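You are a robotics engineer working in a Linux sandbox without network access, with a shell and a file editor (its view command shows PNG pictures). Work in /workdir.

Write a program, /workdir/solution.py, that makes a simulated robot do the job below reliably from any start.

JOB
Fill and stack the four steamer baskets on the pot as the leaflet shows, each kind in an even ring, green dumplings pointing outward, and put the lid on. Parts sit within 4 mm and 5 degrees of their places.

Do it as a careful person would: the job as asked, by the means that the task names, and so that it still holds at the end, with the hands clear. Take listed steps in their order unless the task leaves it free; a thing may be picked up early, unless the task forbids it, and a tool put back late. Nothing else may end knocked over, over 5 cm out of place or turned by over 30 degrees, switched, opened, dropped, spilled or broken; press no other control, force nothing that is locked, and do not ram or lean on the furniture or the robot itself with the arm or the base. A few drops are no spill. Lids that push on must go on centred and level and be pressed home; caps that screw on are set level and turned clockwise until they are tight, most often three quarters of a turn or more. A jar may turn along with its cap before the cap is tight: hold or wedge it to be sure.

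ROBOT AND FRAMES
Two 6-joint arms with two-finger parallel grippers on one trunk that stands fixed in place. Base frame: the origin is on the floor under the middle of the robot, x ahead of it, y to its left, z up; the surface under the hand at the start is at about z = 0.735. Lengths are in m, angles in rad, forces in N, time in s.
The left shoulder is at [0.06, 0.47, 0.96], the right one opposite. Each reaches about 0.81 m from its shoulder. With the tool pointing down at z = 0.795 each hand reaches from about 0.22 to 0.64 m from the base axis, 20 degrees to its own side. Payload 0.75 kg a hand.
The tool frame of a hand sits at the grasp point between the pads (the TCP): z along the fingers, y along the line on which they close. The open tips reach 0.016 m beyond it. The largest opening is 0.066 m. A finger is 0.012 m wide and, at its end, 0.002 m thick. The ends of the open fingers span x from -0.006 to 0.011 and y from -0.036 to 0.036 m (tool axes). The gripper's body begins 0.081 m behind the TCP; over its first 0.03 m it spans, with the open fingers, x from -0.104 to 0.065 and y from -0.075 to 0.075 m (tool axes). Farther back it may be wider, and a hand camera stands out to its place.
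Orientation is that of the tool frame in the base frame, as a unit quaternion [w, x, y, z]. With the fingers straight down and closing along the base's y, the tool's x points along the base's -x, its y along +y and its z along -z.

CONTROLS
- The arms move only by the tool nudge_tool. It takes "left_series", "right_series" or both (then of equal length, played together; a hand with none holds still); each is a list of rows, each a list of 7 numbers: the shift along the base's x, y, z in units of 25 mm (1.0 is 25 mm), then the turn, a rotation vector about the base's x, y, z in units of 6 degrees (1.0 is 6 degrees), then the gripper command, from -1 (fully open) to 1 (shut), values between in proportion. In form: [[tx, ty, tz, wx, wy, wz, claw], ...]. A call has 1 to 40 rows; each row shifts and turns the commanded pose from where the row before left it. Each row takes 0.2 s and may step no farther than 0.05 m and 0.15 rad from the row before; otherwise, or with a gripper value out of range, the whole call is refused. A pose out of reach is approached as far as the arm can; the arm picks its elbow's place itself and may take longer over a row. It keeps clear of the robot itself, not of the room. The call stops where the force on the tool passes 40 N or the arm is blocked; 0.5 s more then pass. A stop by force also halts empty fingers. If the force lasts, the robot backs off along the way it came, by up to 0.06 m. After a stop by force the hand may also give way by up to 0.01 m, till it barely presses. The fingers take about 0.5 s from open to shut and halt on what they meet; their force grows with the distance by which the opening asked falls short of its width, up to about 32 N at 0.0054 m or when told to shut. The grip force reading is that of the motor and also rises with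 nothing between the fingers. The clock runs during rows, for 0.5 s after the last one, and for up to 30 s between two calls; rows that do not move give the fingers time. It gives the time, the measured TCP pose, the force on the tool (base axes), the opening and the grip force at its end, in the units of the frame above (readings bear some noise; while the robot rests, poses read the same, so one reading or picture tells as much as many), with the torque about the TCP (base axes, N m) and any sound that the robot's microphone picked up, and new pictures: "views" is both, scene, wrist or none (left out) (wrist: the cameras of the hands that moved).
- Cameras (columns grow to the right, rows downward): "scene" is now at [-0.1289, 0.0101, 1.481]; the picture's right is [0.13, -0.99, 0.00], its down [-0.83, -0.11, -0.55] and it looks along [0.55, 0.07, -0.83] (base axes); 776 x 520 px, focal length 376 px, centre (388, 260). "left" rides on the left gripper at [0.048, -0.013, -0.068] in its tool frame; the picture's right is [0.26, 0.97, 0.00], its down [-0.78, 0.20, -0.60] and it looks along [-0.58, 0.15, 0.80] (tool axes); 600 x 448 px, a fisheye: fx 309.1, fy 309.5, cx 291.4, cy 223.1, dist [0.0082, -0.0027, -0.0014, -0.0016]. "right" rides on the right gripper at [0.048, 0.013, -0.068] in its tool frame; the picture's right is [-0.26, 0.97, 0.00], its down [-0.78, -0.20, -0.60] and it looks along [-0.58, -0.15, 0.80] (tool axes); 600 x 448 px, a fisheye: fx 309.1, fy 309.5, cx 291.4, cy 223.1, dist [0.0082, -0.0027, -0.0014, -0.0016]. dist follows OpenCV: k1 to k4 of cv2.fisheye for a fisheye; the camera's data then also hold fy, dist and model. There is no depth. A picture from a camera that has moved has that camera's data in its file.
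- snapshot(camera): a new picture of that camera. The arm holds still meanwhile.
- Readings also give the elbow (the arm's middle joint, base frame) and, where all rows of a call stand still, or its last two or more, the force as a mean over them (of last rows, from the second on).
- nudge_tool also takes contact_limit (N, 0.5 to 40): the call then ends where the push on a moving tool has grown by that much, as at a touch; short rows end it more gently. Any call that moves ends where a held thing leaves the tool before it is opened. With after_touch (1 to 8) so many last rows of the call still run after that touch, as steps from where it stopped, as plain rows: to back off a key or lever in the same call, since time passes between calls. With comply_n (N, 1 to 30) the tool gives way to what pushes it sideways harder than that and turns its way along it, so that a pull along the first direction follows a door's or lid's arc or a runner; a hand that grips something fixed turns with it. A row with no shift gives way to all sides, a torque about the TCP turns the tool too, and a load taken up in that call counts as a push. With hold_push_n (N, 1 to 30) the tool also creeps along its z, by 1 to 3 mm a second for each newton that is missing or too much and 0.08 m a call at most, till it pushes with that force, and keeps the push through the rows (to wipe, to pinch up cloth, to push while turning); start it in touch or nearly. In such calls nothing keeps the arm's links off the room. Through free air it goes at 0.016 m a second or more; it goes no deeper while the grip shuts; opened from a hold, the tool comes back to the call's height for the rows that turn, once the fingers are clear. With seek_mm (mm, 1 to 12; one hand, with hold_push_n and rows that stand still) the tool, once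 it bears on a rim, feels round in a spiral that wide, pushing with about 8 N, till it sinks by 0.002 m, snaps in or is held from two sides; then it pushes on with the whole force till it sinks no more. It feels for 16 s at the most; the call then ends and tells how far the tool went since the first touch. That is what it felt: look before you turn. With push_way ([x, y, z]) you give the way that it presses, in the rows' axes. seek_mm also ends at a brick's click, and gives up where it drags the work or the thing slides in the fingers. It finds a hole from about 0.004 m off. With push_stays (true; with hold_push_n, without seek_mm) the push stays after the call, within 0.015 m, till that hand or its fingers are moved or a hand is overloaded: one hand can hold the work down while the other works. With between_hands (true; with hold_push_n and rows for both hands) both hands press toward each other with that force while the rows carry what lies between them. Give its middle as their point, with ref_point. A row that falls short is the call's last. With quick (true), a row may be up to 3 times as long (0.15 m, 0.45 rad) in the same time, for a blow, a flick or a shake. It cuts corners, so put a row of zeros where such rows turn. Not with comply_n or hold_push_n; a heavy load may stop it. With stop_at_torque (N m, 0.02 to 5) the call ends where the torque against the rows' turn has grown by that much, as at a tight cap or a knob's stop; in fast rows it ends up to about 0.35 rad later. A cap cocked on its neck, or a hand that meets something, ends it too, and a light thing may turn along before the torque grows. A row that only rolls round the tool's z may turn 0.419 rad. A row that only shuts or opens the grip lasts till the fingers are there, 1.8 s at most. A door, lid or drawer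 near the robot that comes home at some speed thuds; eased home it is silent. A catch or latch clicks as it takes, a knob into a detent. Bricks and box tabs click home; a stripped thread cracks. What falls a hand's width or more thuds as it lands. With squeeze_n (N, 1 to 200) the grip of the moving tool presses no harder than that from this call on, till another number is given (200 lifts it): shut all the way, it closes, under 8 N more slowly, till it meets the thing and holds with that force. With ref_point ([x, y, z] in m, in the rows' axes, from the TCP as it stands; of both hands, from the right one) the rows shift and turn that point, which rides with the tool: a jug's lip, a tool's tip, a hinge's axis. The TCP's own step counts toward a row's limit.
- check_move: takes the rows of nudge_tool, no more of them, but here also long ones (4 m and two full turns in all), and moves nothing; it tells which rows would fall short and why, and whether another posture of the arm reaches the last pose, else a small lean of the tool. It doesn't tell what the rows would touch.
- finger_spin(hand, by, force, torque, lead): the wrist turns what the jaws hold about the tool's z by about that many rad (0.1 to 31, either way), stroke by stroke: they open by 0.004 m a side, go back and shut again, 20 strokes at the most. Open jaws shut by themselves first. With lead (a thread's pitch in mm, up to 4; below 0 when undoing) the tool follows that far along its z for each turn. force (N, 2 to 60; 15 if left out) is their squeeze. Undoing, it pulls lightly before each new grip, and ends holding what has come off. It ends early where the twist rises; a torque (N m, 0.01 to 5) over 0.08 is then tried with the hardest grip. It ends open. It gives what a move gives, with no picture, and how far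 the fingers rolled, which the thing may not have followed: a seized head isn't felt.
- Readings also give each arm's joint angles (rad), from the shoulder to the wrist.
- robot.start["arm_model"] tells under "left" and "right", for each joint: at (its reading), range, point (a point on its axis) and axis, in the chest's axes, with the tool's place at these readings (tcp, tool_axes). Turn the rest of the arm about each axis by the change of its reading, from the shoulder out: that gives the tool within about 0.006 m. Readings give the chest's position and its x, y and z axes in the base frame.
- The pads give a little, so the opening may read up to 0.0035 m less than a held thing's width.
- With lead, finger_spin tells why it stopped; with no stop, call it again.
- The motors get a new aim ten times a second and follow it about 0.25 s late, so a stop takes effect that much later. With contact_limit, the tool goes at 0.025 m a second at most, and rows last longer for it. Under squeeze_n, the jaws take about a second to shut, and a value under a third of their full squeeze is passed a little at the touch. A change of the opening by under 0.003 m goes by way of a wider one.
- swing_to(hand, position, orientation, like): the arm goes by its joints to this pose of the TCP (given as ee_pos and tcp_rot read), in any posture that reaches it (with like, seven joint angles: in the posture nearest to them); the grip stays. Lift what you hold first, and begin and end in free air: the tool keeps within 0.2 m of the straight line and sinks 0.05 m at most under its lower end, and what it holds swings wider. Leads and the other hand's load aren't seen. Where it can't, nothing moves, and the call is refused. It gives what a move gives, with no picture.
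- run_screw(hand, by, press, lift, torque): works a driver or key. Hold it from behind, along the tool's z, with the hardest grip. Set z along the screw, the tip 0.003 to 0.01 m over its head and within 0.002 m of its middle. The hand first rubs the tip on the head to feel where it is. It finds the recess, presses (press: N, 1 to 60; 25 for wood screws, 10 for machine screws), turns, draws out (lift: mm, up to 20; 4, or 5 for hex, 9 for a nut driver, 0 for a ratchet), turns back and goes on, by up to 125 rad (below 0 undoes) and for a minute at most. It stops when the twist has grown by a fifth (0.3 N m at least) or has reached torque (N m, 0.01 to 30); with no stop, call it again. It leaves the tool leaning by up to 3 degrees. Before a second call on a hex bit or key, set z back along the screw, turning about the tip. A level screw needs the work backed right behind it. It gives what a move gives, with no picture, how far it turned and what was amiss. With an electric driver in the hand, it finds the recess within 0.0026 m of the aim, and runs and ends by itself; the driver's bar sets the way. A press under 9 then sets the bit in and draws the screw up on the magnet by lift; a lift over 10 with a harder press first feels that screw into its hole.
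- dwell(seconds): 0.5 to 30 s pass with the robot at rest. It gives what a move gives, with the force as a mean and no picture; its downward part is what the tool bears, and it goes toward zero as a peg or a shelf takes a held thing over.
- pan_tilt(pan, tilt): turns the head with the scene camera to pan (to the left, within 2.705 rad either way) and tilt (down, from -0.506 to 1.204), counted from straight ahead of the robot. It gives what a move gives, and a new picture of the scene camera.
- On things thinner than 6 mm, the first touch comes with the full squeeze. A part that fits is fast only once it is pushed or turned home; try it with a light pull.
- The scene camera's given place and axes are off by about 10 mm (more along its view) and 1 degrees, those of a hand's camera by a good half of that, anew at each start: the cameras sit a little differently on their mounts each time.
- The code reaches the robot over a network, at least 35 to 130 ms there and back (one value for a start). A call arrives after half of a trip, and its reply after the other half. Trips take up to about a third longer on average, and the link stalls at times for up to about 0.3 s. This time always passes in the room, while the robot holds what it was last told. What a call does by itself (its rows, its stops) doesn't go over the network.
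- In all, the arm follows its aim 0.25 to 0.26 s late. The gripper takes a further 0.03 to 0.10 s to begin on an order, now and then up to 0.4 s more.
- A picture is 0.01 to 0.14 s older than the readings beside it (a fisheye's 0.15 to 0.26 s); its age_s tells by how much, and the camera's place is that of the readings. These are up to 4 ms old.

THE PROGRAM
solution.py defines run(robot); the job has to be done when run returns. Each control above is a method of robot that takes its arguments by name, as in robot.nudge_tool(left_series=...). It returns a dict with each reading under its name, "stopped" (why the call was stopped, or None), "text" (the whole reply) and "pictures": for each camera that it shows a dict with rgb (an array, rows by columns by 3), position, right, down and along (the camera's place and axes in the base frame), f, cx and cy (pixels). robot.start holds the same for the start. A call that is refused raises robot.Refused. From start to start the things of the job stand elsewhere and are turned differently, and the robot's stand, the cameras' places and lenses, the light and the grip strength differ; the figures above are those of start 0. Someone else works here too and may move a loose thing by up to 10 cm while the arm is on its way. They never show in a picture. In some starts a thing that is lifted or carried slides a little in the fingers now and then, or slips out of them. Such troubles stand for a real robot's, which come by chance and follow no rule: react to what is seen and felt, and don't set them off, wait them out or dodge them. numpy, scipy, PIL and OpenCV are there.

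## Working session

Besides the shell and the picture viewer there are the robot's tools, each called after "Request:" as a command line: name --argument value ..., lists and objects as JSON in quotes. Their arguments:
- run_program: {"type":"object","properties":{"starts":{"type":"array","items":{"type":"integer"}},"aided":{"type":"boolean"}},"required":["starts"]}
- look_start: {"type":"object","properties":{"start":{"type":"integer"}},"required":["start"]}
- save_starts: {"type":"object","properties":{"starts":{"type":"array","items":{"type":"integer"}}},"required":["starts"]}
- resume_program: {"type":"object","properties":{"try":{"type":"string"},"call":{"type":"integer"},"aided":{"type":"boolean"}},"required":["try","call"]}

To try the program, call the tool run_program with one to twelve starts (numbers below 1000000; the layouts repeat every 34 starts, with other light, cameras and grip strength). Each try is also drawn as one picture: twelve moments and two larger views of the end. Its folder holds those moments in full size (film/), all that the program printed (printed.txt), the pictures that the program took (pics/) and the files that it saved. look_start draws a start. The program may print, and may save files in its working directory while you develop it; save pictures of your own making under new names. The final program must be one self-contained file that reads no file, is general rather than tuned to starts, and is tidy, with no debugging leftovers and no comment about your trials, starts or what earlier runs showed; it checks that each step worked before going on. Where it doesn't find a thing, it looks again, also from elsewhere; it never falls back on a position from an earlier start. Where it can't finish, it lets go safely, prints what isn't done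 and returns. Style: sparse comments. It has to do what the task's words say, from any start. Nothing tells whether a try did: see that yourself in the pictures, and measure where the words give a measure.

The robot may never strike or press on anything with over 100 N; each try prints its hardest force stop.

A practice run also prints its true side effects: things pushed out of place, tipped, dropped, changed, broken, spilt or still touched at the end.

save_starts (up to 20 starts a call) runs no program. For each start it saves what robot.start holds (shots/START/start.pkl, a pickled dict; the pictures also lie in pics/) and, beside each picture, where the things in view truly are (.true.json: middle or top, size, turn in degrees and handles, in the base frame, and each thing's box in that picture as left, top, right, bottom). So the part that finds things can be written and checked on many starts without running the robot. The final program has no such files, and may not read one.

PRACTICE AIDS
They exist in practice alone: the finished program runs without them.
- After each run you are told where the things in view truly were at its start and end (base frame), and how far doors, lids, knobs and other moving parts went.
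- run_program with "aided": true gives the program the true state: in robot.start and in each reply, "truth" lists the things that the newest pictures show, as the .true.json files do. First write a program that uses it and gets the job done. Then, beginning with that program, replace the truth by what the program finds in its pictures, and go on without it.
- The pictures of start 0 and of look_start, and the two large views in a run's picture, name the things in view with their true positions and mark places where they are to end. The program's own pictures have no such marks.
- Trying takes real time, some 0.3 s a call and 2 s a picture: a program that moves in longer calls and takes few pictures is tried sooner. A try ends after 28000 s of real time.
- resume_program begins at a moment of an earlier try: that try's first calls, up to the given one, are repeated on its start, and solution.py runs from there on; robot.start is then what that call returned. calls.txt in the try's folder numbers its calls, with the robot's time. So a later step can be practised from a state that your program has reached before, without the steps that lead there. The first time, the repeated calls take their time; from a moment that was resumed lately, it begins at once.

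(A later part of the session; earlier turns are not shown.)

```bash
cd /workdir; sed -n 305,590p src/f_job.py
```

```text
    def check_hold(self, arm, view):
        """Corrects where the held thing sits in the fingers; False if it doesn't show clearly."""
        kind = arm.held.kind
        spread = (0.004, 0.001, 0.003, 0.02, 0.06, 0.1 * (kind == "dumpling")) if kind in FOOD else \
            (0.002, 0.0005, 0.002, 0.015, 0.03, 0.02 * (kind == "basket"))
        about_grip = np.eye(6)
        about_grip[:3, 3:] = np.cross(np.eye(3), arm.held.p - GRIP).T
        freedom = np.kron(np.eye(2), arm.R) @ about_grip @ np.diag(spread)
        guess, grip = arm.held.moved(arm.p, arm.R), arm.p + arm.R @ GRIP
        play = 0.013 if kind in FOOD else 0.025

        def merit(fit):
            slide = guess.p[2] - fit.thing.p[2]
            return fit.quality - 0.15 * (abs(slide) > 0.004) - (np.linalg.norm(fit.thing.p - guess.p) > play + 0.005)

        fit = refine([view], guess, freedom)
        if merit(fit) < 0.8 and (kind in FOOD or fit.seen > 0.15):
            changes = [(slide, 0) for slide in np.arange(0, play, 0.004)] + [(0, -0.08), (0, 0.08)] * (kind == "basket")
            others = [guess.seen_from(grip, np.eye(3)).moved(grip - slide * UP, level(twist)) for slide, twist in changes]
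            loose = max((refine([view], other, scale * freedom, (reach, 8, 5, 3, 2, 2))
                         for other in others for scale, reach in ((1, 10), (2.5, 20))), key=merit)
            fit = loose if merit(loose) > merit(fit) + 0.07 else fit
        clear = fit.quality > 0.5 and merit(fit) > 0
        if clear:
            turn_by_slats(view, fit.thing)
            arm.held = fit.thing.seen_from(arm.p, arm.R)
        return clear

    def check_load(self, arm):
        """Makes sure that the thing is still in the hand."""
        if not arm.holds() or arm.mean_squeeze() < LIGHT_HOLD and not self.check_hold(arm, arm.view()):
            arm.slipped = True
            raise Mishap(f"the {arm.held.kind} has left the {arm.side} hand")

    # ------------------------------------------------------------ food

    def grasp_plan(self, arm, piece, anyhow=False):
        """How to take a piece, upright as a basket needs it or anyhow: the poses above it and at it, and the opening."""
        inside = piece in self.filling
        if piece.fallen:
            return self.lying_plan(arm, piece, anyhow)
        height = max(self.cone_height[arm], 0.008) if piece.kind == "cone" else 0.012
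        stretches = [(lean, short) for lean in np.arange(0, 1 if anyhow else 0.01, 0.05) for short in (0, 0.004, 0.008)
                     if not short or lean > 0.7 and short < {"cone": 0, "dumpling": 0.01}.get(piece.kind, 0.005)]
        yaws = YAWS if piece.kind != "dumpling" else piece.yaw + (YAWS if anyhow else np.array([0, np.pi]))
        for margin in (0.008,) if inside else (0.02, 0.01):
            options = []
            for yaw in yaws:
                askew = abs(np.sin(yaw - piece.yaw)) * (piece.kind == "dumpling")
                for lean, short in stretches:
                    if askew < 0.9 and (lean == 0 or np.cos(yaw - arm.heading(piece.p)) > 0.4):
                        pose = gripping(piece.p + (height + 0.004 * np.sin(lean)) * UP - short * way(yaw), facing(yaw, lean))
                        above = pose[0] + 0.056 * UP - 0.02 * np.sin(lean) * way(yaw), pose[1]
                        options.append((3 * lean + 2 * askew + 200 * short, [above, pose]))
            opening = min(FOOD[piece.kind].width + margin, OPEN)
            plan = self.room.choose(arm, options, hand_points(opening), [piece])
            if plan:
                askew = abs(plan[1][1][:, 1] @ piece.R[:, 0]) * (piece.kind == "dumpling")
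                return *plan, opening + 0.015 * askew
        return None

    def lying_plan(self, arm, piece, anyhow):
        """The same for a toppled piece; unless anyhow, the hand leans so that it can then swing the piece upright."""
        waist = piece.p + lying(piece.kind, piece.fallen)[1] * UP
        swing = np.pi / 2 if piece.round else min(piece.fallen, 1.8)
        if not anyhow:
            leans = [(yaw, -0.44 * swing) for yaw in YAWS] if piece.round else [(0, -0.44 * swing), (np.pi, 0.55 * swing)]
            grasps = [(less, yaw, lean - less * np.sign(lean)) for yaw, lean in leans for less in (0, 0.04, 0.08, 0.12)]
        else:
            askew = 0.3 if piece.kind == "cone" else 1
            grasps = [(3 * lean + 2 * abs(np.sin(yaw)), yaw, lean) for yaw in YAWS if abs(np.sin(yaw)) <= askew
                      for lean in np.arange(0, 0.01 if piece in self.filling else 1, 0.1)]
        for margin in (0.016, 0.008):
            openings = {}
            for cost, yaw, lean in grasps:
                R = facing(piece.yaw + yaw, lean)
                span = (piece.body() - waist) @ R[:, 1]
                pose = gripping(waist + (span.max() + span.min()) / 2 * R[:, 1], R)
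                above = pose[0] + 0.056 * UP - 0.02 * at_height(R[:, 2], 0), R
                if over_mat(pose):
                    openings.setdefault(min(round(np.ptp(span) + margin, 3), OPEN), []).append((cost, [above, pose]))
            for opening, options in sorted(openings.items(), key=lambda item: min(cost for cost, _ in item[1])):
                plan = self.room.choose(arm, options, hand_points(opening), [piece])
                if plan:
                    return *plan, opening
        return None

    def pick(self, arm, piece, anyhow=False):
        self.standing = [p for p in self.standing if apart(p, piece.p) > 0.02]
        for _ in range(3):
            plan = self.grasp_plan(arm, piece, anyhow)
            if plan is None:
                break
            arm.opening = plan[2]
            self.go(arm, *plan[0])
            before = piece.p
            if not self.spot(arm.view(), piece):
                self.phantoms.append(piece)
                raise Mishap(f"the {piece.kind} isn't where it was")
            plan = self.grasp_plan(arm, piece, anyhow)
            if plan and np.linalg.norm(piece.p - before) < 0.015:
                above, pose, _ = plan
                self.descend(arm, above, pose)
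                twist = bearing(pose[1][:, 1]) - np.pi / 2 - piece.yaw
                if piece.round or not piece.fallen:
                    piece.R = piece.R @ level(twist - wrap(twist, np.pi) * (not piece.round))
                self.take(arm, piece)
                if piece in self.filling:
                    self.filling.remove(piece)
                arm.move(raised(pose, 0.012), pace=0.006)
                arm.move(above, pace=0.025)
                return self.check_load(arm)
        raise Mishap(f"the {arm.side} hand can't get at the {piece.kind}")

    def release_plan(self, arm, places, height):
        """Of places (cost, point, yaw) for the held piece, the poses above the best one and at it, or None."""
        held = arm.held
        options = []
        for cost, point, yaw in places:
            R = level(yaw) @ held.R.T
            pose = point + 0.0007 * UP - R @ held.p, R
            options.append((cost, [raised(pose, height), pose]))
        return self.room.choose(arm, options, np.vstack([hand_points(arm.width + 0.009), held.body()[::3]]))

    def free_spots(self, arm, aside):
        """Spots on the mat for the held piece, the best first: between the arms, or aside from there."""
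        field = self.room.field
        cells = GRID[::4, ::4][field.cells[::4, ::4]] + MAT * UP
        x, y, _ = cells.T
        own, left, right = (np.hypot(*(cells - each.shoulder)[:, :2].T) for each in (arm, self.left, self.right))
        own -= 0.2 * np.sin(np.pi - arm.held.tilt)
        free = np.min([np.hypot(*(cells - thing.p)[:, :2].T) - (0.14 if thing.kind in CIRCLES else 0.02)
                       for thing in self.room.things], 0)
        costs = 60 * np.maximum(0.07 - free, 0) + 30 * np.maximum(field.front + 0.06 - x, 0) + \
            (10 * own + 20 * np.maximum(0.65 - np.maximum(left, right), 0) if aside else 10 * np.maximum(own, left))
        usable = (free > 0.025) & (own < 0.59) & (x > field.front + 0.03) & (y > field.right + 0.06) & (y < self.pot.p[1])
        spots = []
        for cell in cells[usable][np.argsort(costs[usable])]:
            if len(spots) < 15 and all(apart(cell, spot) > 0.02 for spot in spots):
                spots.append(cell)
        return spots

    def put_down(self, arm, aside=False):
        """Stands the held piece on the mat, out of the way or, if that can be, where the left hand gets at it."""
        def handy(piece):
            return self.grasp_plan(self.left, piece) or piece.fallen and self.grasp_plan(self.right, piece)

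        best = None
        for spot in self.free_spots(arm, aside):
            yaws = list(YAWS)
            if not arm.held.round and not aside:
                yaws = [yaw for yaw in yaws if handy(replace(arm.held, p=spot, R=level(yaw)))] or yaws
            plan = self.release_plan(arm, [(0, spot, yaw) for yaw in yaws], 0.05)
            best = best or plan
            if plan and (aside or handy(arm.held.moved(*plan[1]))):
                best = plan
                break
        if best is None:
            raise Mishap(f"there is no room to put the {arm.held.kind} down")
        self.release(arm, *best)

    def release(self, arm, above, pose):
        self.go(arm, *above)
        arm.move(pose, pace=0.02)
        self.let_go(arm, arm.width + 0.016)
        arm.load.p, arm.load.R = at_height(arm.load.p, MAT), level(arm.load.yaw)
        arm.move(above)

    def mover(self, piece, anyhow=True):
        return next((arm for arm in (self.right, self.left) if self.grasp_plan(arm, piece, anyhow)), None)

    def make_way(self, arm):
        if arm is self.left:
            self.park(self.right)
        elif self.left.p[1] < self.pot.p[1] - 0.15:
            self.park(self.left)

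    def shift(self, piece, aside=False):
        arm = self.mover(piece) or self.right
        self.make_way(arm)
        self.pick(arm, piece, True)
        self.put_down(arm, aside)
        self.park(self.right)

    def stand_up(self, piece):
        """Swings a toppled piece round in the hand, far enough that it settles on its foot."""
        arm = self.mover(piece, anyhow=False)
        if arm is None:
            return self.shift(piece)
        self.make_way(arm)
        self.pick(arm, piece)
        held, options = arm.held, []
        swing = np.pi / 2 if piece.round else min(piece.fallen, 2)
        for rank, spot in enumerate(self.free_spots(arm, False)):
            for less in np.arange(0, 0.41, 0.05):
                body = replace(piece, p=0 * UP, R=turn([0, less - swing, 0]))
                foot = at_height(body.body().mean(0), body.body()[:, 2].min())
                for yaw in YAWS:
                    R = level(yaw) @ body.R @ held.R.T
                    poses = [(spot + drop * UP - level(yaw) @ foot - R @ held.p, R) for drop in (0.001, 0.004, 0.007)]
                    options += [(0.02 * rank + 3 * less + 0.2 * k, [raised(pose, 0.05), pose])
                                for k, pose in enumerate(poses) if over_mat(pose)][:1]
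        plan = self.room.choose(arm, options, hand_points(arm.width + 0.016))
        if plan is None:
            raise Mishap(f"there is no room to stand the {piece.kind} up")
        self.release(arm, *plan)
        self.park(self.right)

    def gather(self):
        """Brings in what only the left arm reaches, which it can't do over the stack."""
        self.park(self.left)
        for piece in self.note_food([self.head.view()]):
            if apart(piece.p, self.right.shoulder) > 0.72 and 0.57 < apart(piece.p, self.left.shoulder) and \
                    not self.grasp_plan(self.left, piece) and self.mover(piece) is self.left:
                self.shift(piece, aside=True)

    def fetch(self, kind):
        """Takes a piece into the left hand, first bringing it nearer if need be; a toppled one is only stood up."""
        pieces = self.loose_pieces(kind)
        for piece in pieces:
            if piece.fallen or all(apart(piece.p, p) > 0.006 for p in self.standing):
                self.examine(piece)
                if piece.fallen:
                    return self.stand_up(piece)
                self.standing.append(piece.p)
        piece = next((piece for piece in pieces if self.grasp_plan(self.left, piece)), None)
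        if piece is None:
            pieces.sort(key=lambda piece: np.hypot(*piece.p[:2]))
            piece = next(filter(self.mover, pieces), pieces[0])
            around = [other for other in self.room.of_kind(*FOOD)
                      if 0 < apart(other.p, piece.p) < 0.15 and other not in self.filling]
            for other in sorted(around, key=lambda other: apart(other.p, piece.p - 0.06 * way(0.5))):
                if not self.mover(piece) and self.mover(other):
                    self.shift(other, aside=True)
            self.shift(piece)
        self.make_way(self.left)
        self.pick(self.left, piece)

    def slots(self, kind):
        """The places of the ring in the top basket; the first lies square to the pot's handles."""
        food = FOOD[kind]
        angles = self.pot.yaw + np.pi / 2 + np.arange(food.count) * 2 * np.pi / food.count
        return [Thing(kind, self.stack[-1].p - FLOOR * UP + food.ring * way(angle), level(angle)) for angle in angles]

    def empty_slots(self, kind):
        return [slot for slot in self.slots(kind) if not any(fills(piece, slot) for piece in self.filling)]

    def strays(self, kind):
        return [piece for piece in self.filling if not any(fills(piece, slot) for slot in self.slots(kind))]

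    def inspect(self, kind):
        """Notes what is in the top basket; what seems amiss is looked at from a second side."""
        basket, expected, views = self.stack[-1], len(self.filling), []
        for _ in range(2):
            side = bearing(self.left.R[:, 1]) - np.pi / 2
            yaws = [yaw for yaw in YAWS if not views or np.cos(yaw - side) < 0]
            views.append(self.look_down_on(basket, yaws))
            found, doubtful = contents(views, basket, kind, self.filling)
            self.room.things = [thing for thing in self.room.things if thing not in self.filling] + found
            self.filling = found
            if len(found) == expected and not doubtful and not self.strays(kind):
                return
        for piece in self.strays(kind) + doubtful:
            fit = posture(views, piece, basket.p[2] - FLOOR)
            alone = all(apart(fit.thing.p, other.p) > 0.022 for other in self.filling if other is not piece)
            if piece in self.filling and fit.thing.fallen:
                piece.p, piece.R, piece.fallen = fit.thing.p, fit.thing.R, fit.thing.fallen
            elif piece not in self.filling and fit.good and alone and len(self.filling) < FOOD[kind].count:
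                self.filling.append(fit.thing)
                self.room.things.append(fit.thing)

    def place(self, kind):
        arm, basket = self.left, self.stack[-1]

        def plan(slots):
            here = arm.held.moved(arm.p, arm.R).p
            turns = (0, np.pi) if kind == "dumpling" else np.r_[np.linspace(-0.45, 0.45, 7), np.pi]
            places = [(min(abs(off), 0.5) + 20 * apart(slot.p, here), slot.p, slot.yaw + np.pi + off)
                      for slot in slots for off in turns]
            poses = self.release_plan(arm, places, FLOOR + 0.016)
            if poses is None:
                raise Mishap(f"there is no room for the {kind} in the basket")
            return poses

        self.go(arm, *plan(self.empty_slots(kind))[0])
```

```bash
cd /workdir; cat src/c_arm.py; cat build.py; ls runs/045*/ | head -40
```

```text
# ---------------------------------------------------------------- arms

JOINTS = [0, 1, 3, 4, 5, 6]
PLAY = np.array([0.0022, 0.012, 0.008, 0.002, 0.003, 0.003])  # friction dead band of each joint
SAG = np.array([0, -0.012, -0.010, 0, 0, 0])
MARGINS = np.array([0.06, 0.02, 0.06, 0.06, 0.06, 0.06])  # from the ends of the joints' ranges
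EASY_REACH, FULL_REACH = 0.582, 0.596  # from the shoulder to the wrist
FINGER_STEP = 0.001
PAD_STIFFNESS = 2700  # N/m
LIGHT_HOLD = 0.45  # N
PINCH = (0.68, 1.3)  # N, enough to lift a cone and too little to break it
STILL = (0, 0, 0, 0, 0, 0)


def claw(width):
    return np.clip(1 - 2 * width / OPEN, -1, 1)


@dataclass(eq=False)
class Shot:
    source: object
    picture: dict
    q: np.ndarray = None
    width: float = 0.0


class Head:
    """The scene camera; self.errors corrects its given place and axes."""

    DOUBT = np.array([0.012] * 3 + [0.02] * 3)

    def __init__(self, robot):
        self.robot = robot
        self.errors = np.zeros(6)

    def shoot(self):
        picture = self.robot.snapshot(camera="scene")["pictures"]["scene"]
        return Shot(self, picture, (np.array(picture["position"]), camera_axes(picture)))

    def camera(self, given, errors=None):
        errors = self.errors if errors is None else errors
        return given[0] + errors[:3], turn(errors[3:]) @ given[1]

    def view(self, shot=None):
        shot = shot or self.shoot()
        return View(shot.picture, self.camera(shot.q))


class Arm:
    """Poses are those of the real fingers: the readings corrected by self.errors."""

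    DOUBT = np.array([0.015, 0.015, 0.015, 0.05, 0.05, 0.05] + [0.005] * 3 + [0.0015] * 3 + [0.008] * 3)

    def __init__(self, robot, side):
        self.robot, self.side = robot, side
        start = robot.start
        model = start["arm_model"][side]
        chest, axes = np.array(start["chest position"]), np.array(start["chest axes"])
        self.zero = np.array(model["at"])[JOINTS]
        self.limits = np.array(model["range"])[JOINTS]
        self.axes = unit(np.array(model["axis"])[JOINTS] @ axes)
        self.pivots = np.array(model["point"])[JOINTS] @ axes + chest
        self.tcp = np.array(model["tcp"]) @ axes + chest
        self.tool = Rotation.from_matrix((np.array(model["tool_axes"]) @ axes).T).as_matrix()
        self.shoulder = self.pivots[1]
        self.errors = np.zeros(15)  # joint offsets, shift of the base, shift of the tool, turn of the camera
        self.slack = np.zeros(6)
        self.opening = OPEN  # as asked of the fingers
        self.load = None  # the thing last taken
        self.held = None  # its pose in the tool frame while it is held
        self.grip = 0.0  # its width
        self.slipped = False
        self.read(start)
        self.goal = self.p
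        picture = start["pictures"][side]
        p, R = self.chain(self.q)[:2]
        self.eye = R.T @ (picture["position"] - p)
        self.eye_axes = R.T @ camera_axes(picture)

    def chain(self, q):
        R, t, axes, pivots = np.eye(3), np.zeros(3), [], []
        for axis, pivot, angle in zip(self.axes, self.pivots, q - self.zero):
            axes.append(R @ axis)
            pivots.append(R @ pivot + t)
            step = turn(axis * angle)
            t = t + R @ (pivot - step @ pivot)
            R = R @ step
        p = R @ self.tcp + t
        axes, pivots = np.array(axes), np.array(pivots)
        return p, R @ self.tool, np.vstack([np.cross(axes, p - pivots).T, axes.T]), pivots

    def hand(self, q, errors=None):
        errors = self.errors if errors is None else errors
        p, R, J, pivots = self.chain(q + errors[:6])
        return p + errors[6:9] + R @ errors[9:12], R, J, pivots

    def camera(self, q, errors=None):
        errors = self.errors if errors is None else errors
        p, R = self.hand(q, errors)[:2]
        return p + R @ self.eye, R @ turn(errors[12:]) @ self.eye_axes

    def shoot(self):
        return Shot(self, self.robot.snapshot(camera=self.side)["pictures"][self.side], self.q, self.width)

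    def view(self, shot=None):
        shot = shot or self.shoot()
        view = View(shot.picture, self.camera(shot.q))
        p, R = self.hand(shot.q)[:2]
        for side in (-1, 1):
            for part in FINGER_PARTS:
                view.hide(p + finger(part, side, shot.width) @ R.T)
        return view

    def read(self, reply):
        q = np.array(reply[self.side + "_joint angles"])[JOINTS]
        p, _, J, _ = self.chain(q)
        J = J[:3]
        self.q = q + J.T @ np.linalg.solve(J @ J.T + 0.01 * np.eye(3), reply[self.side + "_ee_pos"] - p)
        self.p, self.R = self.hand(self.q)[:2]
        self.width = reply[self.side + "_gripper_width"]
        self.squeeze = reply[self.side + "_grip_force"]
        self.force = np.array(reply[self.side + "_force"])

    def joints(self, p, R):
        """The joint readings that give this pose, or None if it is out of reach."""
        wrist = p - 0.2 * R[:, 2] - self.shoulder - self.errors[6:9]
        if not 0.17 < np.linalg.norm(wrist) < FULL_REACH:
            return None
        heading = bearing(wrist)
        elbow = 2 * np.arccos(np.linalg.norm(wrist) / 0.606)
        rise = np.arcsin(unit(wrist)[2])
        q = np.array([heading * np.sign(self.axes[0, 2]), 1.37 - rise - elbow / 2, elbow, 0, 0, 0])
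        _, straight, J, _ = self.hand(q)
        basis = np.c_[J[3:, 3], J[3:, 4], np.cross(J[3:, 3], J[3:, 4])]
        q[3:] = Rotation.from_matrix(basis.T @ R @ straight.T @ basis).as_euler("XYX")
        q[5] *= np.sign(J[3:, 3] @ J[3:, 5])
        for _ in range(20):
            here, axes, J, _ = self.hand(q)
            miss = np.r_[p - here, rotvec(R @ axes.T)]
            if np.abs(miss).max() < 2e-5:
                inside = (q > self.limits[:, 0] + MARGINS) & (q < self.limits[:, 1] - MARGINS)
                return q if inside.all() and q[4] > 0.2 and abs(q[3]) < 2.2 else None
            step = np.linalg.solve(J.T @ J + 1e-6 * np.eye(6), J.T @ miss)
            q = q + step * min(1, 0.4 / np.abs(step).max())
        return None

    def play(self, rows, **options):
        """A row may hold a claw value of its own."""
        for first in range(0, len(rows), 40):
            series = [[float(x) for x in (*row, claw(self.opening))][:7] for row in rows[first:first + 40]]
            reply = self.robot.nudge_tool(**{self.side + "_series": series}, **options)
            self.read(reply)
            if reply["stopped"]:
                self.slack = np.zeros(6)
                self.slipped |= "left the tool" in reply["stopped"]
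                raise Mishap(f"the {self.side} arm was {reply['stopped']}")

    def rest(self):
        self.play([STILL])

    def follow(self, aims, pace):
        """Leads the commanded pose along straight lines through these joint angles."""
        path = [q + SAG for q in [self.q + self.slack] + aims]
        p, R = self.chain(path[0])[:2]
        rows = []
        for a, b in zip(path, path[1:]):
            begin, end = p, self.chain(b)[0]
            swing = max(np.abs(b - a)[3:].max(), abs((b - a)[5] - (b - a)[0])) * 1.15
            count = int(np.ceil(max(np.linalg.norm(end - begin) / pace, swing / 0.14, 0.01)))
            shares = np.linspace(0, 1, count + 1)[1:]
            if count > 2:
                shares = np.cumsum([0.35] + [1] * count + [0.35]) / (count + 0.7)
            for share in shares:
                next_p, next_R = begin + (end - begin) * share, self.chain(a + (b - a) * share)[1]
                spin = rotvec(next_R @ R.T)
                parts = int(np.linalg.norm(spin) / 0.149) + 1
                rows += [np.r_[(next_p - p) / 0.025, spin / np.radians(6)] / parts] * parts
                p, R = next_p, next_R
        self.play(rows + [STILL])

    def lead(self, aims, slack, pace):
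        """Goes through the joint angles; the command ends beyond the last ones by slack."""
        before = self.q
        self.follow(aims[:-1] + [aims[-1] + slack], pace)
        slid = (np.abs(self.q - before) > 0.0015) & (np.abs(slack) > 0.5 * PLAY)
        self.slack = np.where(slid, PLAY * np.sign(slack), np.clip(aims[-1] + slack - self.q, -PLAY, PLAY))

    def last_senses(self, aims):
        """Which way each joint turns last on the straight lines through these joint angles."""
        senses = np.where(self.slack < 0, -1, 1)
        for a, b in zip([self.q] + aims, aims):
            end, _, J, _ = self.hand(b)
            rate = np.linalg.solve(J, np.r_[end - self.hand(a)[0], J[3:] @ (b - a)])
            senses = np.where(np.abs(rate) > 0.002, np.sign(rate), senses)
        return senses

    def move(self, *poses, pace=0.035, exact=False):
        aims = [self.joints(p, R) for p, R in poses]
        if any(q is None for q in aims):
            raise Mishap(f"a pose is out of the {self.side} arm's reach")
        self.goal = poses[-1][0]
        self.lead(aims, PLAY * self.last_senses(aims), pace)
        if exact:
            self.trim(*poses[-1], aims[-1])

    def trim(self, p, R, goal):
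        """Takes out what is left of the way. The big joints stick and slip, so the wrist does what it can."""
        for attempt in range(8):
            miss = np.r_[p - self.p, rotvec(R @ self.R.T)]
            local = np.kron(np.eye(2), R.T)
            x, y, depth, *tilt, roll = local @ miss
            tilt = np.hypot(tilt[0] + y / 0.2, tilt[1] - x / 0.2)
            if attempt < 6 and (abs(depth) > 0.0015 + 0.0003 * attempt or tilt > 0.016 + 0.002 * attempt):
                step = np.where(np.abs(goal - self.q) > 0.002, goal - self.q, 0)
            elif np.hypot(x, y) > 0.0006 + 0.0001 * attempt or abs(roll) > 0.008:
                J = local @ self.hand(self.q)[2]
                step = np.r_[0, 0, 0, np.linalg.solve(J[[0, 1, 5], 3:], [x, y, roll])]
            else:
                break
            slack = PLAY * np.sign(step) * (np.abs(step) > 0.0007)
            self.lead([self.q + step], 0.9 * slack + 0.1 * self.slack, 0.02)

    def set_fingers(self, width, rows=3, **options):
        self.opening = width
        self.play([STILL] * rows, **options)

    def mean_squeeze(self, count=2):
        readings = [self.squeeze]
        for _ in range(count - 1):
            self.rest()
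            readings.append(self.squeeze)
        return np.mean(readings)

    def shuffle_fingers(self, width):
        """The fingers stop on the nearest mark of a coarse grid, which shifts when they close under a force limit."""
        self.opening = width
        self.play([(*STILL, claw(width + 0.009)), STILL, STILL], squeeze_n=12)

    def exact_width(self):
        """The marks on which the fingers stop tell more than the reading does."""
        low, high = self.width - 0.00024, self.width + 0.00024
        for marks in (4.5, 0.5, 4.5):
            middle = (low + high) / 2
            self.set_fingers(middle + marks * FINGER_STEP, 2, squeeze_n=200)
            low, high = (middle, high) if self.width < self.opening else (low, middle)
        return (low + high) / 2

    def sink(self, depth):
        self.slack = np.zeros(6)
        self.lead([self.q - np.linalg.solve(self.hand(self.q)[2], [0, 0, depth, 0, 0, 0])], self.slack, 0.01)

    def pinch(self, widest, narrowest):
        """Closes on a brittle thing in steps finer than the fingers' grid till it is just held; False if it isn't met."""
        self.lead([self.q], np.zeros(6), 0.01)  # a command beyond the joints would let them creep
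        reached, force, sunk, idle = widest, 0, 0, 0
        for k in range(120):
            idle += 1
            if idle > 18 and force > LIGHT_HOLD + 0.1 or idle > 36:
                return force > LIGHT_HOLD
            self.shuffle_fingers(reached + 0.002 + (0.38 * k % 1 + idle // 9 * 0.47) * FINGER_STEP)
            drift = np.clip(self.p[2] - self.goal[2], -0.005 - sunk, 0.005 - sunk)
            if k % 3 == 0 and abs(drift) > 0.001:
                self.sink(drift)
                sunk += drift
            least, most = 0.0001 if idle < 9 else 0.00006, min(0.0004, (PINCH[1] - force) / PAD_STIFFNESS)
            if abs(wrap(reached - self.width - (least + most) / 2, FINGER_STEP)) > 0.00022:
                continue
            step = (reached - self.exact_width()) % FINGER_STEP
            if not least < step < most:
                continue
            self.set_fingers(reached - step + 0.4 * FINGER_STEP, 2)
            if self.width > self.opening:
                continue
            reached, force, idle = reached - step, self.mean_squeeze(), 0
            if force > 0.35:
                force = (force + self.mean_squeeze(3)) / 2
            if force > PINCH[0]:
                return True
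            if reached < narrowest:
                break
        return False

    def holds(self):
        return not self.slipped and self.width > 0.5 * self.grip

    def pulled_in(self, p, R):
        """The pose, moved toward the shoulder as far as is needed to reach it."""
        wrist = p - 0.2 * R[:, 2] - self.shoulder - self.errors[6:9]
        room = np.sqrt(max(EASY_REACH ** 2 - wrist[2] ** 2, 0.01))
        return p - max(np.hypot(*wrist[:2]) - room, 0) * way(bearing(wrist)), R

    def heading(self, p):
        return bearing(p - self.shoulder)


import sys,glob,pickle
src=''.join(open(f).read() for f in sorted(glob.glob('/workdir/src/[a-s]_*.py')))
if sys.argv[1:]!=['final']:
    cfg={}
    for a in sys.argv[1:]:
        k,v=a.split('=')
        if k=='resume':
            r,n=v.split(':'); d=glob.glob(f'/workdir/runs/{r}')[0]; cfg[k]=pickle.load(open(f'{d}/state{n}.pkl','rb')); print('try',d.split('/')[-1],'call',cfg[k][1])
        else: cfg[k]=eval(v)
    src+='\nCONFIG = %r\n'%cfg+open('/workdir/src/t_debug.py').read()
open('/workdir/solution.py','w').write(src); compile(src,'s','exec')
runs/045_start0/:
calls.txt
dbg
film
film.png
pics
printed.txt
solution.py
trace.txt
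truth.pkl

runs/045_start14/:
calls.txt
dbg
film
film.png
pics
printed.txt
solution.py
trace.txt
truth.pkl

runs/045_start24/:
calls.txt
dbg
film
film.png
pics
printed.txt
solution.py
trace.txt
truth.pkl

runs/045_start4/:
calls.txt
dbg
film
film.png
pics
printed.txt
```

```bash
cd /workdir; ls runs/045_start24/film runs/045_start24/pics | head -60; cat start0/pics/000_scene.json; cat runs/045_start24/printed.txt | head -40
```

```text
runs/045_start24/film:
00_0s.png
01_8s.png
02_28s.png
03_50s.png
04_83s.png
05_98s.png
06_127s.png
07_145s.png
08_171s.png
09_203s.png
10_241s.png
11_259s.png

runs/045_start24/pics:
000_left.json
000_left.png
000_right.json
000_right.png
000_scene.json
000_scene.png
004_scene.json
004_scene.png
005_scene.json
005_scene.png
008_left.json
008_left.png
010_left.json
010_left.png
013_left.json
013_left.png
015_left.json
015_left.png
018_left.json
018_left.png
021_left.json
021_left.png
025_right.json
025_right.png
027_right.json
027_right.png
030_right.json
030_right.png
032_right.json
032_right.png
035_right.json
035_right.png
038_right.json
038_right.png
043_scene.json
043_scene.png
045_right.json
045_right.png
065_scene.json
065_scene.png
067_right.json
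067_right.png
080_scene.json
080_scene.png
082_right.json
{"position": [-0.1289, 0.0101, 1.481], "right": [0.1304, -0.9915, 0.0], "down": [-0.8275, -0.1088, -0.5508], "along": [0.5461, 0.0718, -0.8346], "f": 376.2, "cx": 388.0, "cy": 260.0, "age_s": 0.025}FAILED purse Mishap("the right arm was stopped in row 4 (right hand): the force on the tool passed its limit at 40 N (the readings are from after the stop) (hand on the robot's body); the commanded pose is now the measured one")
FAILED bun Mishap('the right arm was stopped in row 14 (right hand): the held thing left the tool; the commanded pose is now the measured one')
purse [None, True, True] 259
```

View /workdir/start0/pics/000_scene.png

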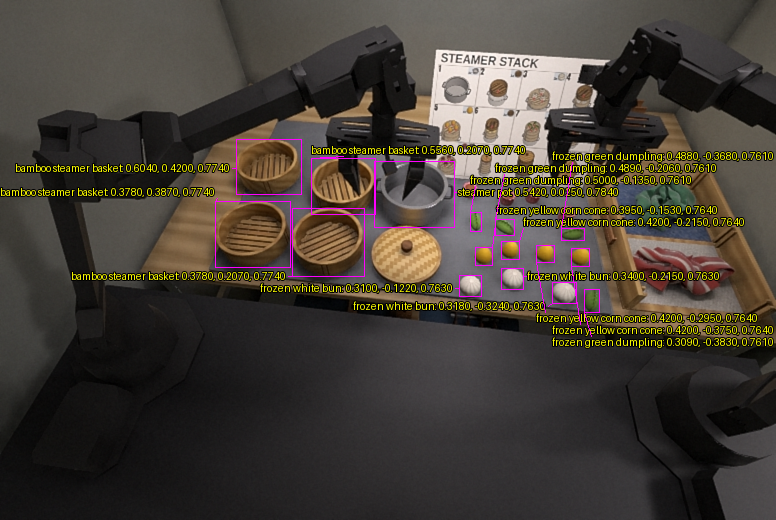

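```bash
cd /workdir; cat tmp/ed.py; cat dv.py; cat tmp/o1.py; cat src/t_debug.py | head -90
```

```text
def sub(f,a,b,n=1):
    f={'A':'src/c_arm.py','J':'src/f_job.py','E':'src/e_room.py','V':'src/b_vision.py','T':'src/t_debug.py','C':'src/d_calibrate.py','G':'src/a_geom.py'}.get(f,f)
    s=open(f).read(); assert s.count(a)>=1,(f,a); assert n==0 or s.count(a)==1,('many',f,a); open(f,'w').write(s.replace(a,b))
from dev import *
def kept(f):
    D=pickle.load(open(f,'rb')); pic=dict(D['pic'],rgb=cv2.imdecode(D['pic']['rgb'],1)); v=View(pic,D['pose']); v.hidden=cv2.imdecode(D['hidden'],0).astype(np.float32)
    return v,[Thing(*t) for t in D['things']]
if __name__=='__main__':
    d=glob.glob(f'/workdir/runs/{sys.argv[1]}')[0]; sc=float(sys.argv[2]); ims=[]
    for n in sys.argv[3:]:
        for f in sorted(glob.glob(f'{d}/dbg/{int(n):04d}_*.pkl' if n.isdigit() else f'{d}/dbg/*_{n}.pkl')):
            v,T=kept(f); ims.append(lab(show(v,T[1:] if len(T)==2 and T[0].kind==T[1].kind else T,sc,mask=False),f.split('/')[-1][:-4]))
    sheet(ims,min(len(ims),int(1900/ims[0].shape[1])))
def job_of(d,n=1):
    import io
    class U(pickle.Unpickler):
        def persistent_load(s,n): return None if n=='view' else type('R',(),{}) if n=='_Robot' else getattr(S,n)
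    job=U(io.BytesIO(pickle.load(open(f'{d}/state{n}.pkl','rb'))[2])).load(); job.room.attempt=0; return job
def tool_of(arm,v):
    R=v.axes@(turn(arm.errors[12:])@arm.eye_axes).T; return v.eye-R@arm.eye,R
import sys; sys.path.insert(0,'.')
from dv import *
def two(run,a,b):
    d=f'/workdir/runs/{run}/dbg'; V=[kept(glob.glob(f'{d}/{n:04d}_spot.pkl')[0]) for n in (a,b)]
    return [v for v,_ in V],V[-1][1][1]
ims=[]
for run,a,b in (('043_start5',349,351),('043_start5',372,374),('043_start10',255,257),('043_start10',347,349)):
    views,basket=two(run,a,b); t=time.time()
    found,doubt=contents(views,basket,'bun',[]); fs=[posture(views,p,basket.p[2]-FLOOR) for p in found+doubt]
    print(run,len(found),len(doubt),[(f.thing.p.round(3).tolist(),round(np.degrees(f.thing.yaw)),f.thing.fallen,round(f.quality,2)) for f in fs],time.time()-t)
    ims+=[show(v,[f.thing for f in fs],1,mask=False)[:300,100:500] for v in views]
sheet(ims,4)


# ======== debugging tail
import os, pickle, time, traceback, functools
_LOG = []; _T = dict(t=0, calls=0, pics=0, depth=0, truth=None)
def _say(s): open('trace.txt', 'a').write('%6.0f c%d %s%s\n' % (_T['t'], _T['calls'], '  ' * _T['depth'], s))
def _f(x): return ' '.join('%.1f' % v for v in np.ravel(x))
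def _d(a):
    if isinstance(a, Thing): return '%s(%s y%.1f t%.1f%s)' % (a.kind, _f(a.p * 1000), np.degrees(a.yaw), np.degrees(a.tilt), ' FALLEN%.0f' % np.degrees(a.fallen) if a.fallen else '')
    if isinstance(a, Arm): return a.side[0]
    if isinstance(a, View): return 'v%s' % getattr(a, 'no', '?')
    if isinstance(a, (list, tuple)) and len(a) < 6: return '[' + ','.join(map(_d, a)) + ']'
    if isinstance(a, np.ndarray): return _f(a * 1000) if a.size == 3 else '..'
    if isinstance(a, float): return '%.3f' % a
    return str(a)[:30] if not isinstance(a, (list, tuple)) else '[%d]' % len(a)
class _Robot:
    def __init__(s, r): s.r = r; s.start = r.start; s.Refused = r.Refused
    def __getattr__(s, n):
        if n.startswith('__') or n == 'r': raise AttributeError(n)
        def call(**k):
            o = getattr(s.r, n)(**k); _T['calls'] += 1; _T['t'] = o.get('t', _T['t']); _T['reply'] = o
            if o.get('truth'): _T['truth'] = o['truth']; pickle.dump((_T['calls'], o['truth']), open('truth.pkl', 'ab'))
            if o.get('stopped') or 'sound' in str(o.get('text', '')).lower() or o.get('sound'): _say('!! %s | %s' % (o.get('stopped'), o.get('sound') or ''))
            for p in (o.get('pictures') or {}).values(): p['no'] = _T['calls']
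            return o
        return call
    def __getstate__(s): return {'x': 1}
_vi = View.__init__
def _view_init(s, picture, pose=None): _vi(s, picture, pose); s.no = picture.get('no'); s.picture = picture
View.__init__ = _view_init
def _keep(v, things, tag):
    os.makedirs('dbg', exist_ok=True)
    pickle.dump(dict(pic=dict(v.picture, rgb=cv2.imencode('.png', v.rgb)[1]), pose=(v.eye, v.axes), hidden=cv2.imencode('.png', v.hidden.astype(np.uint8))[1], things=[(t.kind, t.p, t.R, t.fallen) for t in things]), open('dbg/%04d_%s.pkl' % (v.no, tag), 'wb'))
_refine = refine
def refine(views, guess, *a, **k):
    f = _refine(views, guess, *a, **k); _T['fit'] = f; _T['view'] = views[0]
    import sys
    who = sys._getframe(1).f_code.co_name
    if who in ('spot', 'pick_vessel', 'place', 'check_hold', 'check_host') and len(views) == 1:
        _say('fit v%s %s q%.2f s%.2f d[%s] t%.1f' % (views[0].no, guess.kind, f.quality, f.seen, _f((f.thing.p - guess.p) * 1000), np.degrees(f.thing.tilt))); _keep(views[0], [guess, f.thing], who.strip('<>'))
    return f
_posture = posture
def posture(views, piece, z):
    t = time.process_time(); f = _posture(views, piece, z)
    _say('posture %s q%.2f %.1fs' % (_d(f.thing), f.quality, time.process_time() - t))
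    for v in views: _keep(v, [piece, f.thing], 'posture')
    return f
def experiment(job):
    job.persist(job.survey)
    order = list(FOOD); k0 = int(1e4 * abs(job.robot.start['left_ee_pos'][0])) % 4
    for kind in ['purse', 'bun', 'purse']:
        if _T['t'] > 290: break
        try:
            arm = job.right; job.park(job.left)
            pieces = job.loose_pieces(kind); best = None
            for piece in pieces:
                ys = piece.yaw + np.array([np.pi / 2, -np.pi / 2]) if kind == 'dumpling' else YAWS
                op = [(0, [raised(g, 0.056), g]) for y in ys for g in [gripping(piece.p + 0.014 * UP, facing(y, 0.8))]]
                w = min(FOOD[kind].width + 0.016 + 0.024 * (kind == 'dumpling'), OPEN)
                best = job.room.choose(arm, op, hand_points(w), [piece])
                if best: break
            if not best: _say('no topple plan ' + kind); continue
            arm.opening = w; job.go(arm, *best[0]); b = piece.p; job.spot(arm.view(), piece)
            above, pose = [(p + piece.p - b, R) for p, R in best]; job.descend(arm, above, pose); job.take(arm, piece); arm.move(above, pace=0.02)
            rng = np.random.default_rng(k0 + int(_T['t']))
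            spots = job.free_spots(arm, False)
            op = [(rng.random(), [raised(g, 0.04), g]) for sp in spots for y in YAWS for g in [gripping(sp + (0.03 + 0.012 * k0) * UP, facing(y, -0.85 - 0.1 * k0))]]
            job.release(arm, *job.room.choose(arm, op, hand_points(w))); job.standing = [p for p in job.standing if apart(p, b) > 0.02]
            _say('TOPPLED ' + kind)
            def fix():
                for piece in job.loose_pieces(kind):
                    if all(apart(piece.p, p) > 0.006 for p in job.standing):
                        job.examine(piece)
                        if piece.fallen: return job.stand_up(piece)
                        job.standing.append(piece.p)
                return True
            print(kind, [job.persist(fix, tries=2) for _ in range(3)], round(_T['t']))
        except Exception as e:
            _say(traceback.format_exc()); print('FAILED', kind, repr(e))
            job.withdraw()
def _wrap(cls, name):
    fn = getattr(cls, name)
    @functools.wraps(fn)
    def w(self, *a, **k):
        _say('%s %s' % (name, ' '.join(_d(x) for x in a))); _T['depth'] += 1
        try: r = fn(self, *a, **k)
        except Exception as e: _say('EXC %r' % e); raise
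        finally: _T['depth'] -= 1
        if name == 'look_down_on': _say('  -> ' + _d(a[0])); _T['last'] = r
        if name == 'check_hold': h = a[0].held; _T['held'] = _T.get('hold' + a[0].side, h); _say('  -> %s rot[%s]' % (_f(h.p * 1000), _f(np.degrees(rotvec(h.R @ _T['held'].R.T)))) + ' was ' + _f(_T['held'].p * 1000))
```

```bash
cd /workdir; sed -n 1,70p src/a_geom.py; sed -n 300,535p src/b_vision.py
```

```text
"""Fills and stacks four steamer baskets on their pot and puts the lid on."""
from contextlib import suppress
from dataclasses import dataclass, field, replace
from functools import lru_cache

import cv2
import numpy as np
from scipy.optimize import least_squares
from scipy.spatial.transform import Rotation

UP = np.array([0.0, 0.0, 1.0])
TABLE, MAT = 0.735, 0.747
OPEN = 0.066


class Mishap(Exception):
    """A step didn't work and may be tried again."""


class GiveUp(Exception):
    pass


# ---------------------------------------------------------------- geometry

def turn(vector):
    return cv2.Rodrigues(np.array(vector, float))[0]


def rotvec(matrix):
    return Rotation.from_matrix(matrix).as_rotvec()


def wrap(angle, period=2 * np.pi):
    return (angle + period / 2) % period - period / 2


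def unit(v):
    return v / (np.linalg.norm(v, axis=-1, keepdims=True) + 1e-12)


def way(angle):
    return np.stack([np.cos(angle), np.sin(angle), np.zeros_like(angle)], -1)


def bearing(v):
    return np.arctan2(v[1], v[0])


def apart(a, b):
    return np.hypot(a[0] - b[0], a[1] - b[1])


def at_height(p, z):
    return np.array([p[0], p[1], z])


def level(yaw):
    return turn(yaw * UP)


def compass(count):
    return way(np.arange(count) * 2 * np.pi / count)


def facing(yaw, lean=0.0):
    """Fingers down and the camera looking along yaw; lean swings the tips that way."""
    return turn(yaw * UP) @ turn([0, -lean, 0]) @ np.diag([-1.0, 1.0, -1.0])



def finger(corners, side, width):
    return (corners + [0, width / 2, 0]) * [1, side, 1]


def finger_edges(width):
    inner, outer, back, knee, root = FINGER_TIP
    points, tangents, outward = [], [], []
    for side in (-1, 1):
        for a, b, shares, out in ((outer, knee, np.linspace(0.04, 0.7, 20), (1, 0.5, 0.5)),
                                  (inner, back, np.linspace(0.25, 0.75, 6), (0, -1, 1)),
                                  (back, root, np.linspace(0.04, 0.6, 20), (-1, -1, 0.3))):
            points.append(finger(a + (b - a) * shares[:, None], side, width))
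            tangents.append(np.tile(unit(b - a) * [1, side, 1], (len(shares), 1)))
            outward.append(np.tile(np.array(out) * [1, side, 1], (len(shares), 1)))
    return np.vstack(points), np.vstack(tangents), np.vstack(outward)


def locate_eye(pictures, eye, axes, width):
    """Where a hand's camera sits in the tool frame, from the dark fingers that are the same in all pictures."""
    brightest = np.max([picture["rgb"] for picture in pictures], 0)
    view = View(dict(pictures[0], rgb=brightest), (eye, axes))
    points, tangents, outward = finger_edges(width)
    normal = view.normals(points, tangents, outward, 0)[1]
    light = cv2.GaussianBlur(view.log.mean(2), (0, 0), 2)
    ticks = np.arange(-0.022, 0.0221, 0.002)
    shifts = np.stack(np.meshgrid(ticks, ticks, ticks), -1).reshape(-1, 3)
    uv = view.project(points - shifts[:, None])
    score = np.tanh(2 * (sample(light, uv + 5 * normal) - sample(light, uv - 5 * normal))).sum(1)
    view.eye = eye + shifts[score.argmax()]
    twist, stiffness = np.zeros(3), 150
    for reach in (8, 6, 4, 2, 2):
        uv, normal, gain = view.normals(points, tangents, outward, 0)
        offset, weight, _ = view.edges(uv, normal, -np.array(LIGHT), reach)
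        root = np.sqrt(weight / (1 + (offset / reach * 2) ** 2))
        J = -np.c_[gain, np.cross(points - view.eye, gain)] * root[:, None]
        step = np.linalg.lstsq(np.vstack([J, stiffness * np.eye(6)[3:]]), np.r_[offset * root, -stiffness * twist],
                               rcond=None)[0]
        twist += step[3:]
        view.eye, view.axes = view.eye + step[:3], turn(twist) @ axes
    return view.eye, view.axes, np.mean(weight * (np.abs(offset) < 1.5))


# ---------------------------------------------------------------- finding things

CELL = 0.0025
GRID = np.stack(np.meshgrid(np.arange(0.15, 0.85, CELL), np.arange(-0.6, 0.8, CELL), [0.0], indexing="ij"), -1)[:, :, 0]
WARMTH = np.array([1, 0, -1.0])
RIM_OVER_MAT = np.array([0.5, 0.29, -0.1])


def cells_near(p, radius):
    return np.hypot(GRID[..., 0] - p[0], GRID[..., 1] - p[1]) < radius


def from_above(view, z):
    uv = view.project(GRID + z * UP)
    return sample(view.log, uv), 1 - sample(view.hidden, uv)


def ring_scores(view, kind, z):
    """For each cell, how well a level vessel with its top edge at z fits there."""
    log, seen = from_above(view, z)
    image = (log @ np.array(Thing(kind, UP).colours[0])).astype(np.float32)
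    slope = np.stack(np.gradient(image), -1)
    slope *= (seen / np.sqrt((slope ** 2).sum(2) + 0.03 ** 2))[..., None]
    offsets = np.stack(np.indices((81, 81)), -1) * CELL - 40 * CELL
    radius = np.linalg.norm(offsets, axis=2)
    band = sum(sign * np.exp(-0.5 * ((radius - r) / 0.0018) ** 2) for r, _, sign in CIRCLES[kind])
    kernel = -unit(offsets) * (band / np.abs(band).sum())[..., None]
    return sum(cv2.filter2D(slope[..., k], -1, kernel[..., k], borderType=cv2.BORDER_CONSTANT) for k in (0, 1))


def disc_colour(view, centre, inner, outer, percentile=50):
    points = centre + np.linspace(inner, outer, 6)[:, None, None] * compass(24)
    seen = view.sees(points)
    return np.percentile(sample(view.log, view.project(points))[seen], percentile, 0) if seen.any() else np.full(3, np.nan)


def looks_right(view, vessel):
    """The pot isn't wooden, and only the lid has a dark knob."""
    inside, rim = disc_colour(view, vessel.p, 0.03, 0.065), disc_colour(view, vessel.p, 0.0745, 0.0775)
    knob = (inside - disc_colour(view, vessel.p + KNOB_TOP * UP, 0, 0.007, 75))[1] > 0.32
    return ((inside + rim) @ WARMTH > 0.6) != (vessel.kind == "pot") and knob == (vessel.kind == "lid")


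def distinct(fits, spacing):
    """The things of the best fits that keep their distance from each other, the best first."""
    kept = []
    for fit in sorted(fits, key=lambda fit: -fit.quality * min(fit.seen, 0.7)):
        if all(apart(fit.thing.p, other.p) > spacing for other in kept):
            kept.append(fit.thing)
    return kept


def find_vessels(views, kind, z=None, least=0.6):
    z = MAT + HEIGHT[kind] if z is None else z
    fits = []
    for view in views:
        scores = ring_scores(view, kind, z)
        for _ in range(10):
            cell = np.unravel_index(scores.argmax(), scores.shape)
            if scores[cell] < 0.15:
                break
            guess = Thing(kind, GRID[cell] + z * UP)
            scores[cells_near(GRID[cell], 0.04)] = 0
            fit = max(refine([view], guess, guess.resting(0.008, 0.04), (3, 2, 2)),
                      refine([view], guess, guess.resting(0.012, 0.12), (8, 6, 4, 3, 2, 2)), key=lambda f: f.quality)
            if fit.quality > least and fit.seen > 0.5 and abs(fit.thing.p[2] - z) < 0.03 and looks_right(view, fit.thing):
                fits.append(fit)
    return distinct(fits, 0.14)


def slat_angle(view, basket):
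    """The direction of a basket's slats, and how clearly they show (0 to 1)."""
    ticks = np.arange(-0.045, 0.0451, 0.001)
    flat = np.stack(np.meshgrid(ticks, ticks, [-FLOOR], indexing="ij"), -1)[:, :, 0]
    points = flat @ basket.R.T + basket.p
    at_rim = points + (view.eye - points) * FLOOR / ((view.eye - basket.p) @ basket.R[:, 2] + FLOOR)
    plain = view.sees(points) & (np.linalg.norm(at_rim - basket.p, axis=2) < 0.068)
    dx, dy = np.gradient(cv2.GaussianBlur(sample(view.log, view.project(points))[..., 0], (0, 0), 1))
    squares = (dx + 1j * dy) ** 2 * cv2.erode(plain.astype(np.uint8), np.ones((5, 5)))
    return basket.yaw + np.angle(squares.sum()) / 2 + np.pi / 2, abs(squares.sum()) / (np.abs(squares).sum() + 0.5)


def lacing(views, basket, yaw):
    """How much the outer wall looks laced at yaw and at a third of a turn either way."""
    total = 0.0
    for view in views:
        for angle in yaw + np.arange(3) * 2 * np.pi / 3:
            wall = basket.p + 0.08 * way(angle + np.radians(np.arange(-12, 12.1, 0.5)))
            wall = wall - np.linspace(0.008, 0.035, 10)[:, None, None] * UP
            if unit(view.eye - wall[5, 24]) @ way(angle) > 0.2 and view.sees(wall).all():
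                shade = np.median(sample(view.log, view.project(wall))[..., 0], 0)
                dip = np.minimum(shade[:-10], shade[10:]) - shade[5:-5]
                total += np.clip(np.minimum(dip[:-16], dip[16:]).max(), 0, 0.1)
    return total


def handle_angle(view, pot):
    """The direction of the line through the pot's handles, and how clearly they show."""
    bar = [(0.094, y, -0.019) for y in np.linspace(-0.016, 0.016, 7)]
    legs = [(x, y, -0.019) for x in np.linspace(0.083, 0.091, 4) for y in (-0.021, 0.021)]
    handle = np.array(bar + legs)
    across = np.array([(0.005, 0, 0)] * len(bar) + [(0, 0.005, 0)] * len(legs))
    yaws = np.radians(np.arange(0, 360, 0.5))
    turns = np.array([turn(yaw * UP).T for yaw in yaws])
    middle, a, b = (sample(view.log, view.project((handle + k * across) @ turns + pot.p)).mean(2) for k in (0, 1, -1))
    points = handle @ turns
    at_rim = points + (view.eye - pot.p - points) * 0.019 / (view.eye[2] - pot.p[2] + 0.019)
    plain = view.sees(points + pot.p) & (np.linalg.norm(at_rim, axis=2) > 0.084)
    dark = (np.tanh(5 * np.maximum(np.minimum(a, b) - middle, 0)) * plain).mean(1)
    score = dark + np.roll(dark, len(yaws) // 2)
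    return yaws[score.argmax()], score.max()


@dataclass
class Field:
    """The part of the mat with the food, between the box at its right and the leaflet at its back."""
    front: float
    back: float
    right: float
    left: float  # of the leaflet

    @property
    def cells(self):
        x, y = GRID[..., 0], GRID[..., 1]
        return (x > self.front - 0.035) & (x < np.where(y > self.left, 0.78, self.back)) & (y > self.right - 0.015)


def find_field(view, lid, pot):
    log = from_above(view, MAT)[0]
    x, y = GRID[:, 0, 0], GRID[0, :, 1]
    rows, columns = (x > lid.p[0] - 0.04) & (x < pot.p[0]), (y < pot.p[1] - 0.14) & (y > pot.p[1] - 0.36)
    off = log - np.median(log[rows][:, columns].reshape(-1, 3), 0)
    grey = np.abs(off - off.mean(2, keepdims=True)).max(2) < 0.1
    mat, paper = grey & (np.abs(off.mean(2)) < 0.42), grey & (off.mean(2) > 0.2)

    def edge(share, ticks):
        outside = np.convolve(share < 0.25, np.ones(3), "valid") == 3
        return ticks[outside.argmax() if outside.any() else -1]

    near, beside = x < x[rows].mean(), y < y[columns].mean()
    white = np.pad(paper[:, columns].mean(1), 30, mode="edge")
    rise = np.convolve(white, np.r_[np.linspace(0.3, 1, 30), 0, -np.linspace(1, 0.3, 30)], "valid")
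    back = x[~near][rise[~near].argmax()]
    sheet = paper[(x > back) & (x < back + 0.15)].mean(0)
    return Field(edge(mat[near][:, columns].mean(1)[::-1], x[near][::-1]), back,
                 edge(mat[rows][:, beside].mean(0)[::-1], y[beside][::-1]), edge(sheet[~beside], y[~beside]))


def likeness(kind, off):
    """How much colours, counted from that of the mat, look like this kind of food."""
    traits = np.stack([off.mean(-1), off[..., 0] - off[..., 1], off[..., 1] - off[..., 2], np.ones(off.shape[:-1])], -1)
    return np.clip((traits @ np.array(FOOD[kind].signs).T).min(-1), -0.05, 0.5)


def find_food(view, kind, allowed, z=MAT, ground=None, toppled=False):
    """The pieces of a kind on the allowed cells at height z."""
    log, seen = from_above(view, z + 0.016)
    if not (allowed & (seen > 0.5)).any():
        return []
    score = likeness(kind, log - (np.median(log[allowed & (seen > 0.5)], 0) if ground is None else ground))
    score = cv2.GaussianBlur(np.nan_to_num(score * seen).astype(np.float32), (0, 0), 0.006 / CELL) * allowed
    fits = []
    for _ in range(FOOD[kind].count + 8):
        cell = np.unravel_index(score.argmax(), score.shape)
        if score[cell] < 0.14:
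            break
        near = cells_near(GRID[cell], 0.03)
        middle = np.average(GRID[near], 0, np.maximum(score[near] - 0.7 * score[cell], 0))
        score[near] = 0
        for fallen in [0] + FOOD[kind].falls[:1] * toppled:
            guess = Thing(kind, middle + z * UP, fallen=fallen)
            fit = search(view, guess, 0.012, guess.resting(0.003 if fallen else 0.01))
            if fit.good and allowed[cells_near(fit.thing.p, 0.008)].all():
                fits.append(fit)
                break
    return distinct(fits, 0.02)


def contents(views, basket, kind, expected):
    """The pieces that stand in a basket, and what else looks like one."""
    floor, fits, seen = basket.p[2] - FLOOR, [], []
    for view in views:
        ground = disc_colour(view, basket.p, 0.074, 0.078) - RIM_OVER_MAT
        pieces = find_food(view, kind, cells_near(basket.p, 0.07), floor, ground, True)
        seen += pieces
        for piece in pieces + expected:
            guess = Thing(kind, at_height(piece.p, floor), level(piece.yaw))
            tight = guess.resting(0.0007)
            fits.append(refine(views, search(view, guess, 0.008, tight).thing, tight, (3, 2, 2)))
    found = distinct([fit for fit in fits if fit.good], 0.022)
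    return found, [piece for piece in seen if all(apart(piece.p, other.p) > 0.022 for other in found)]
```

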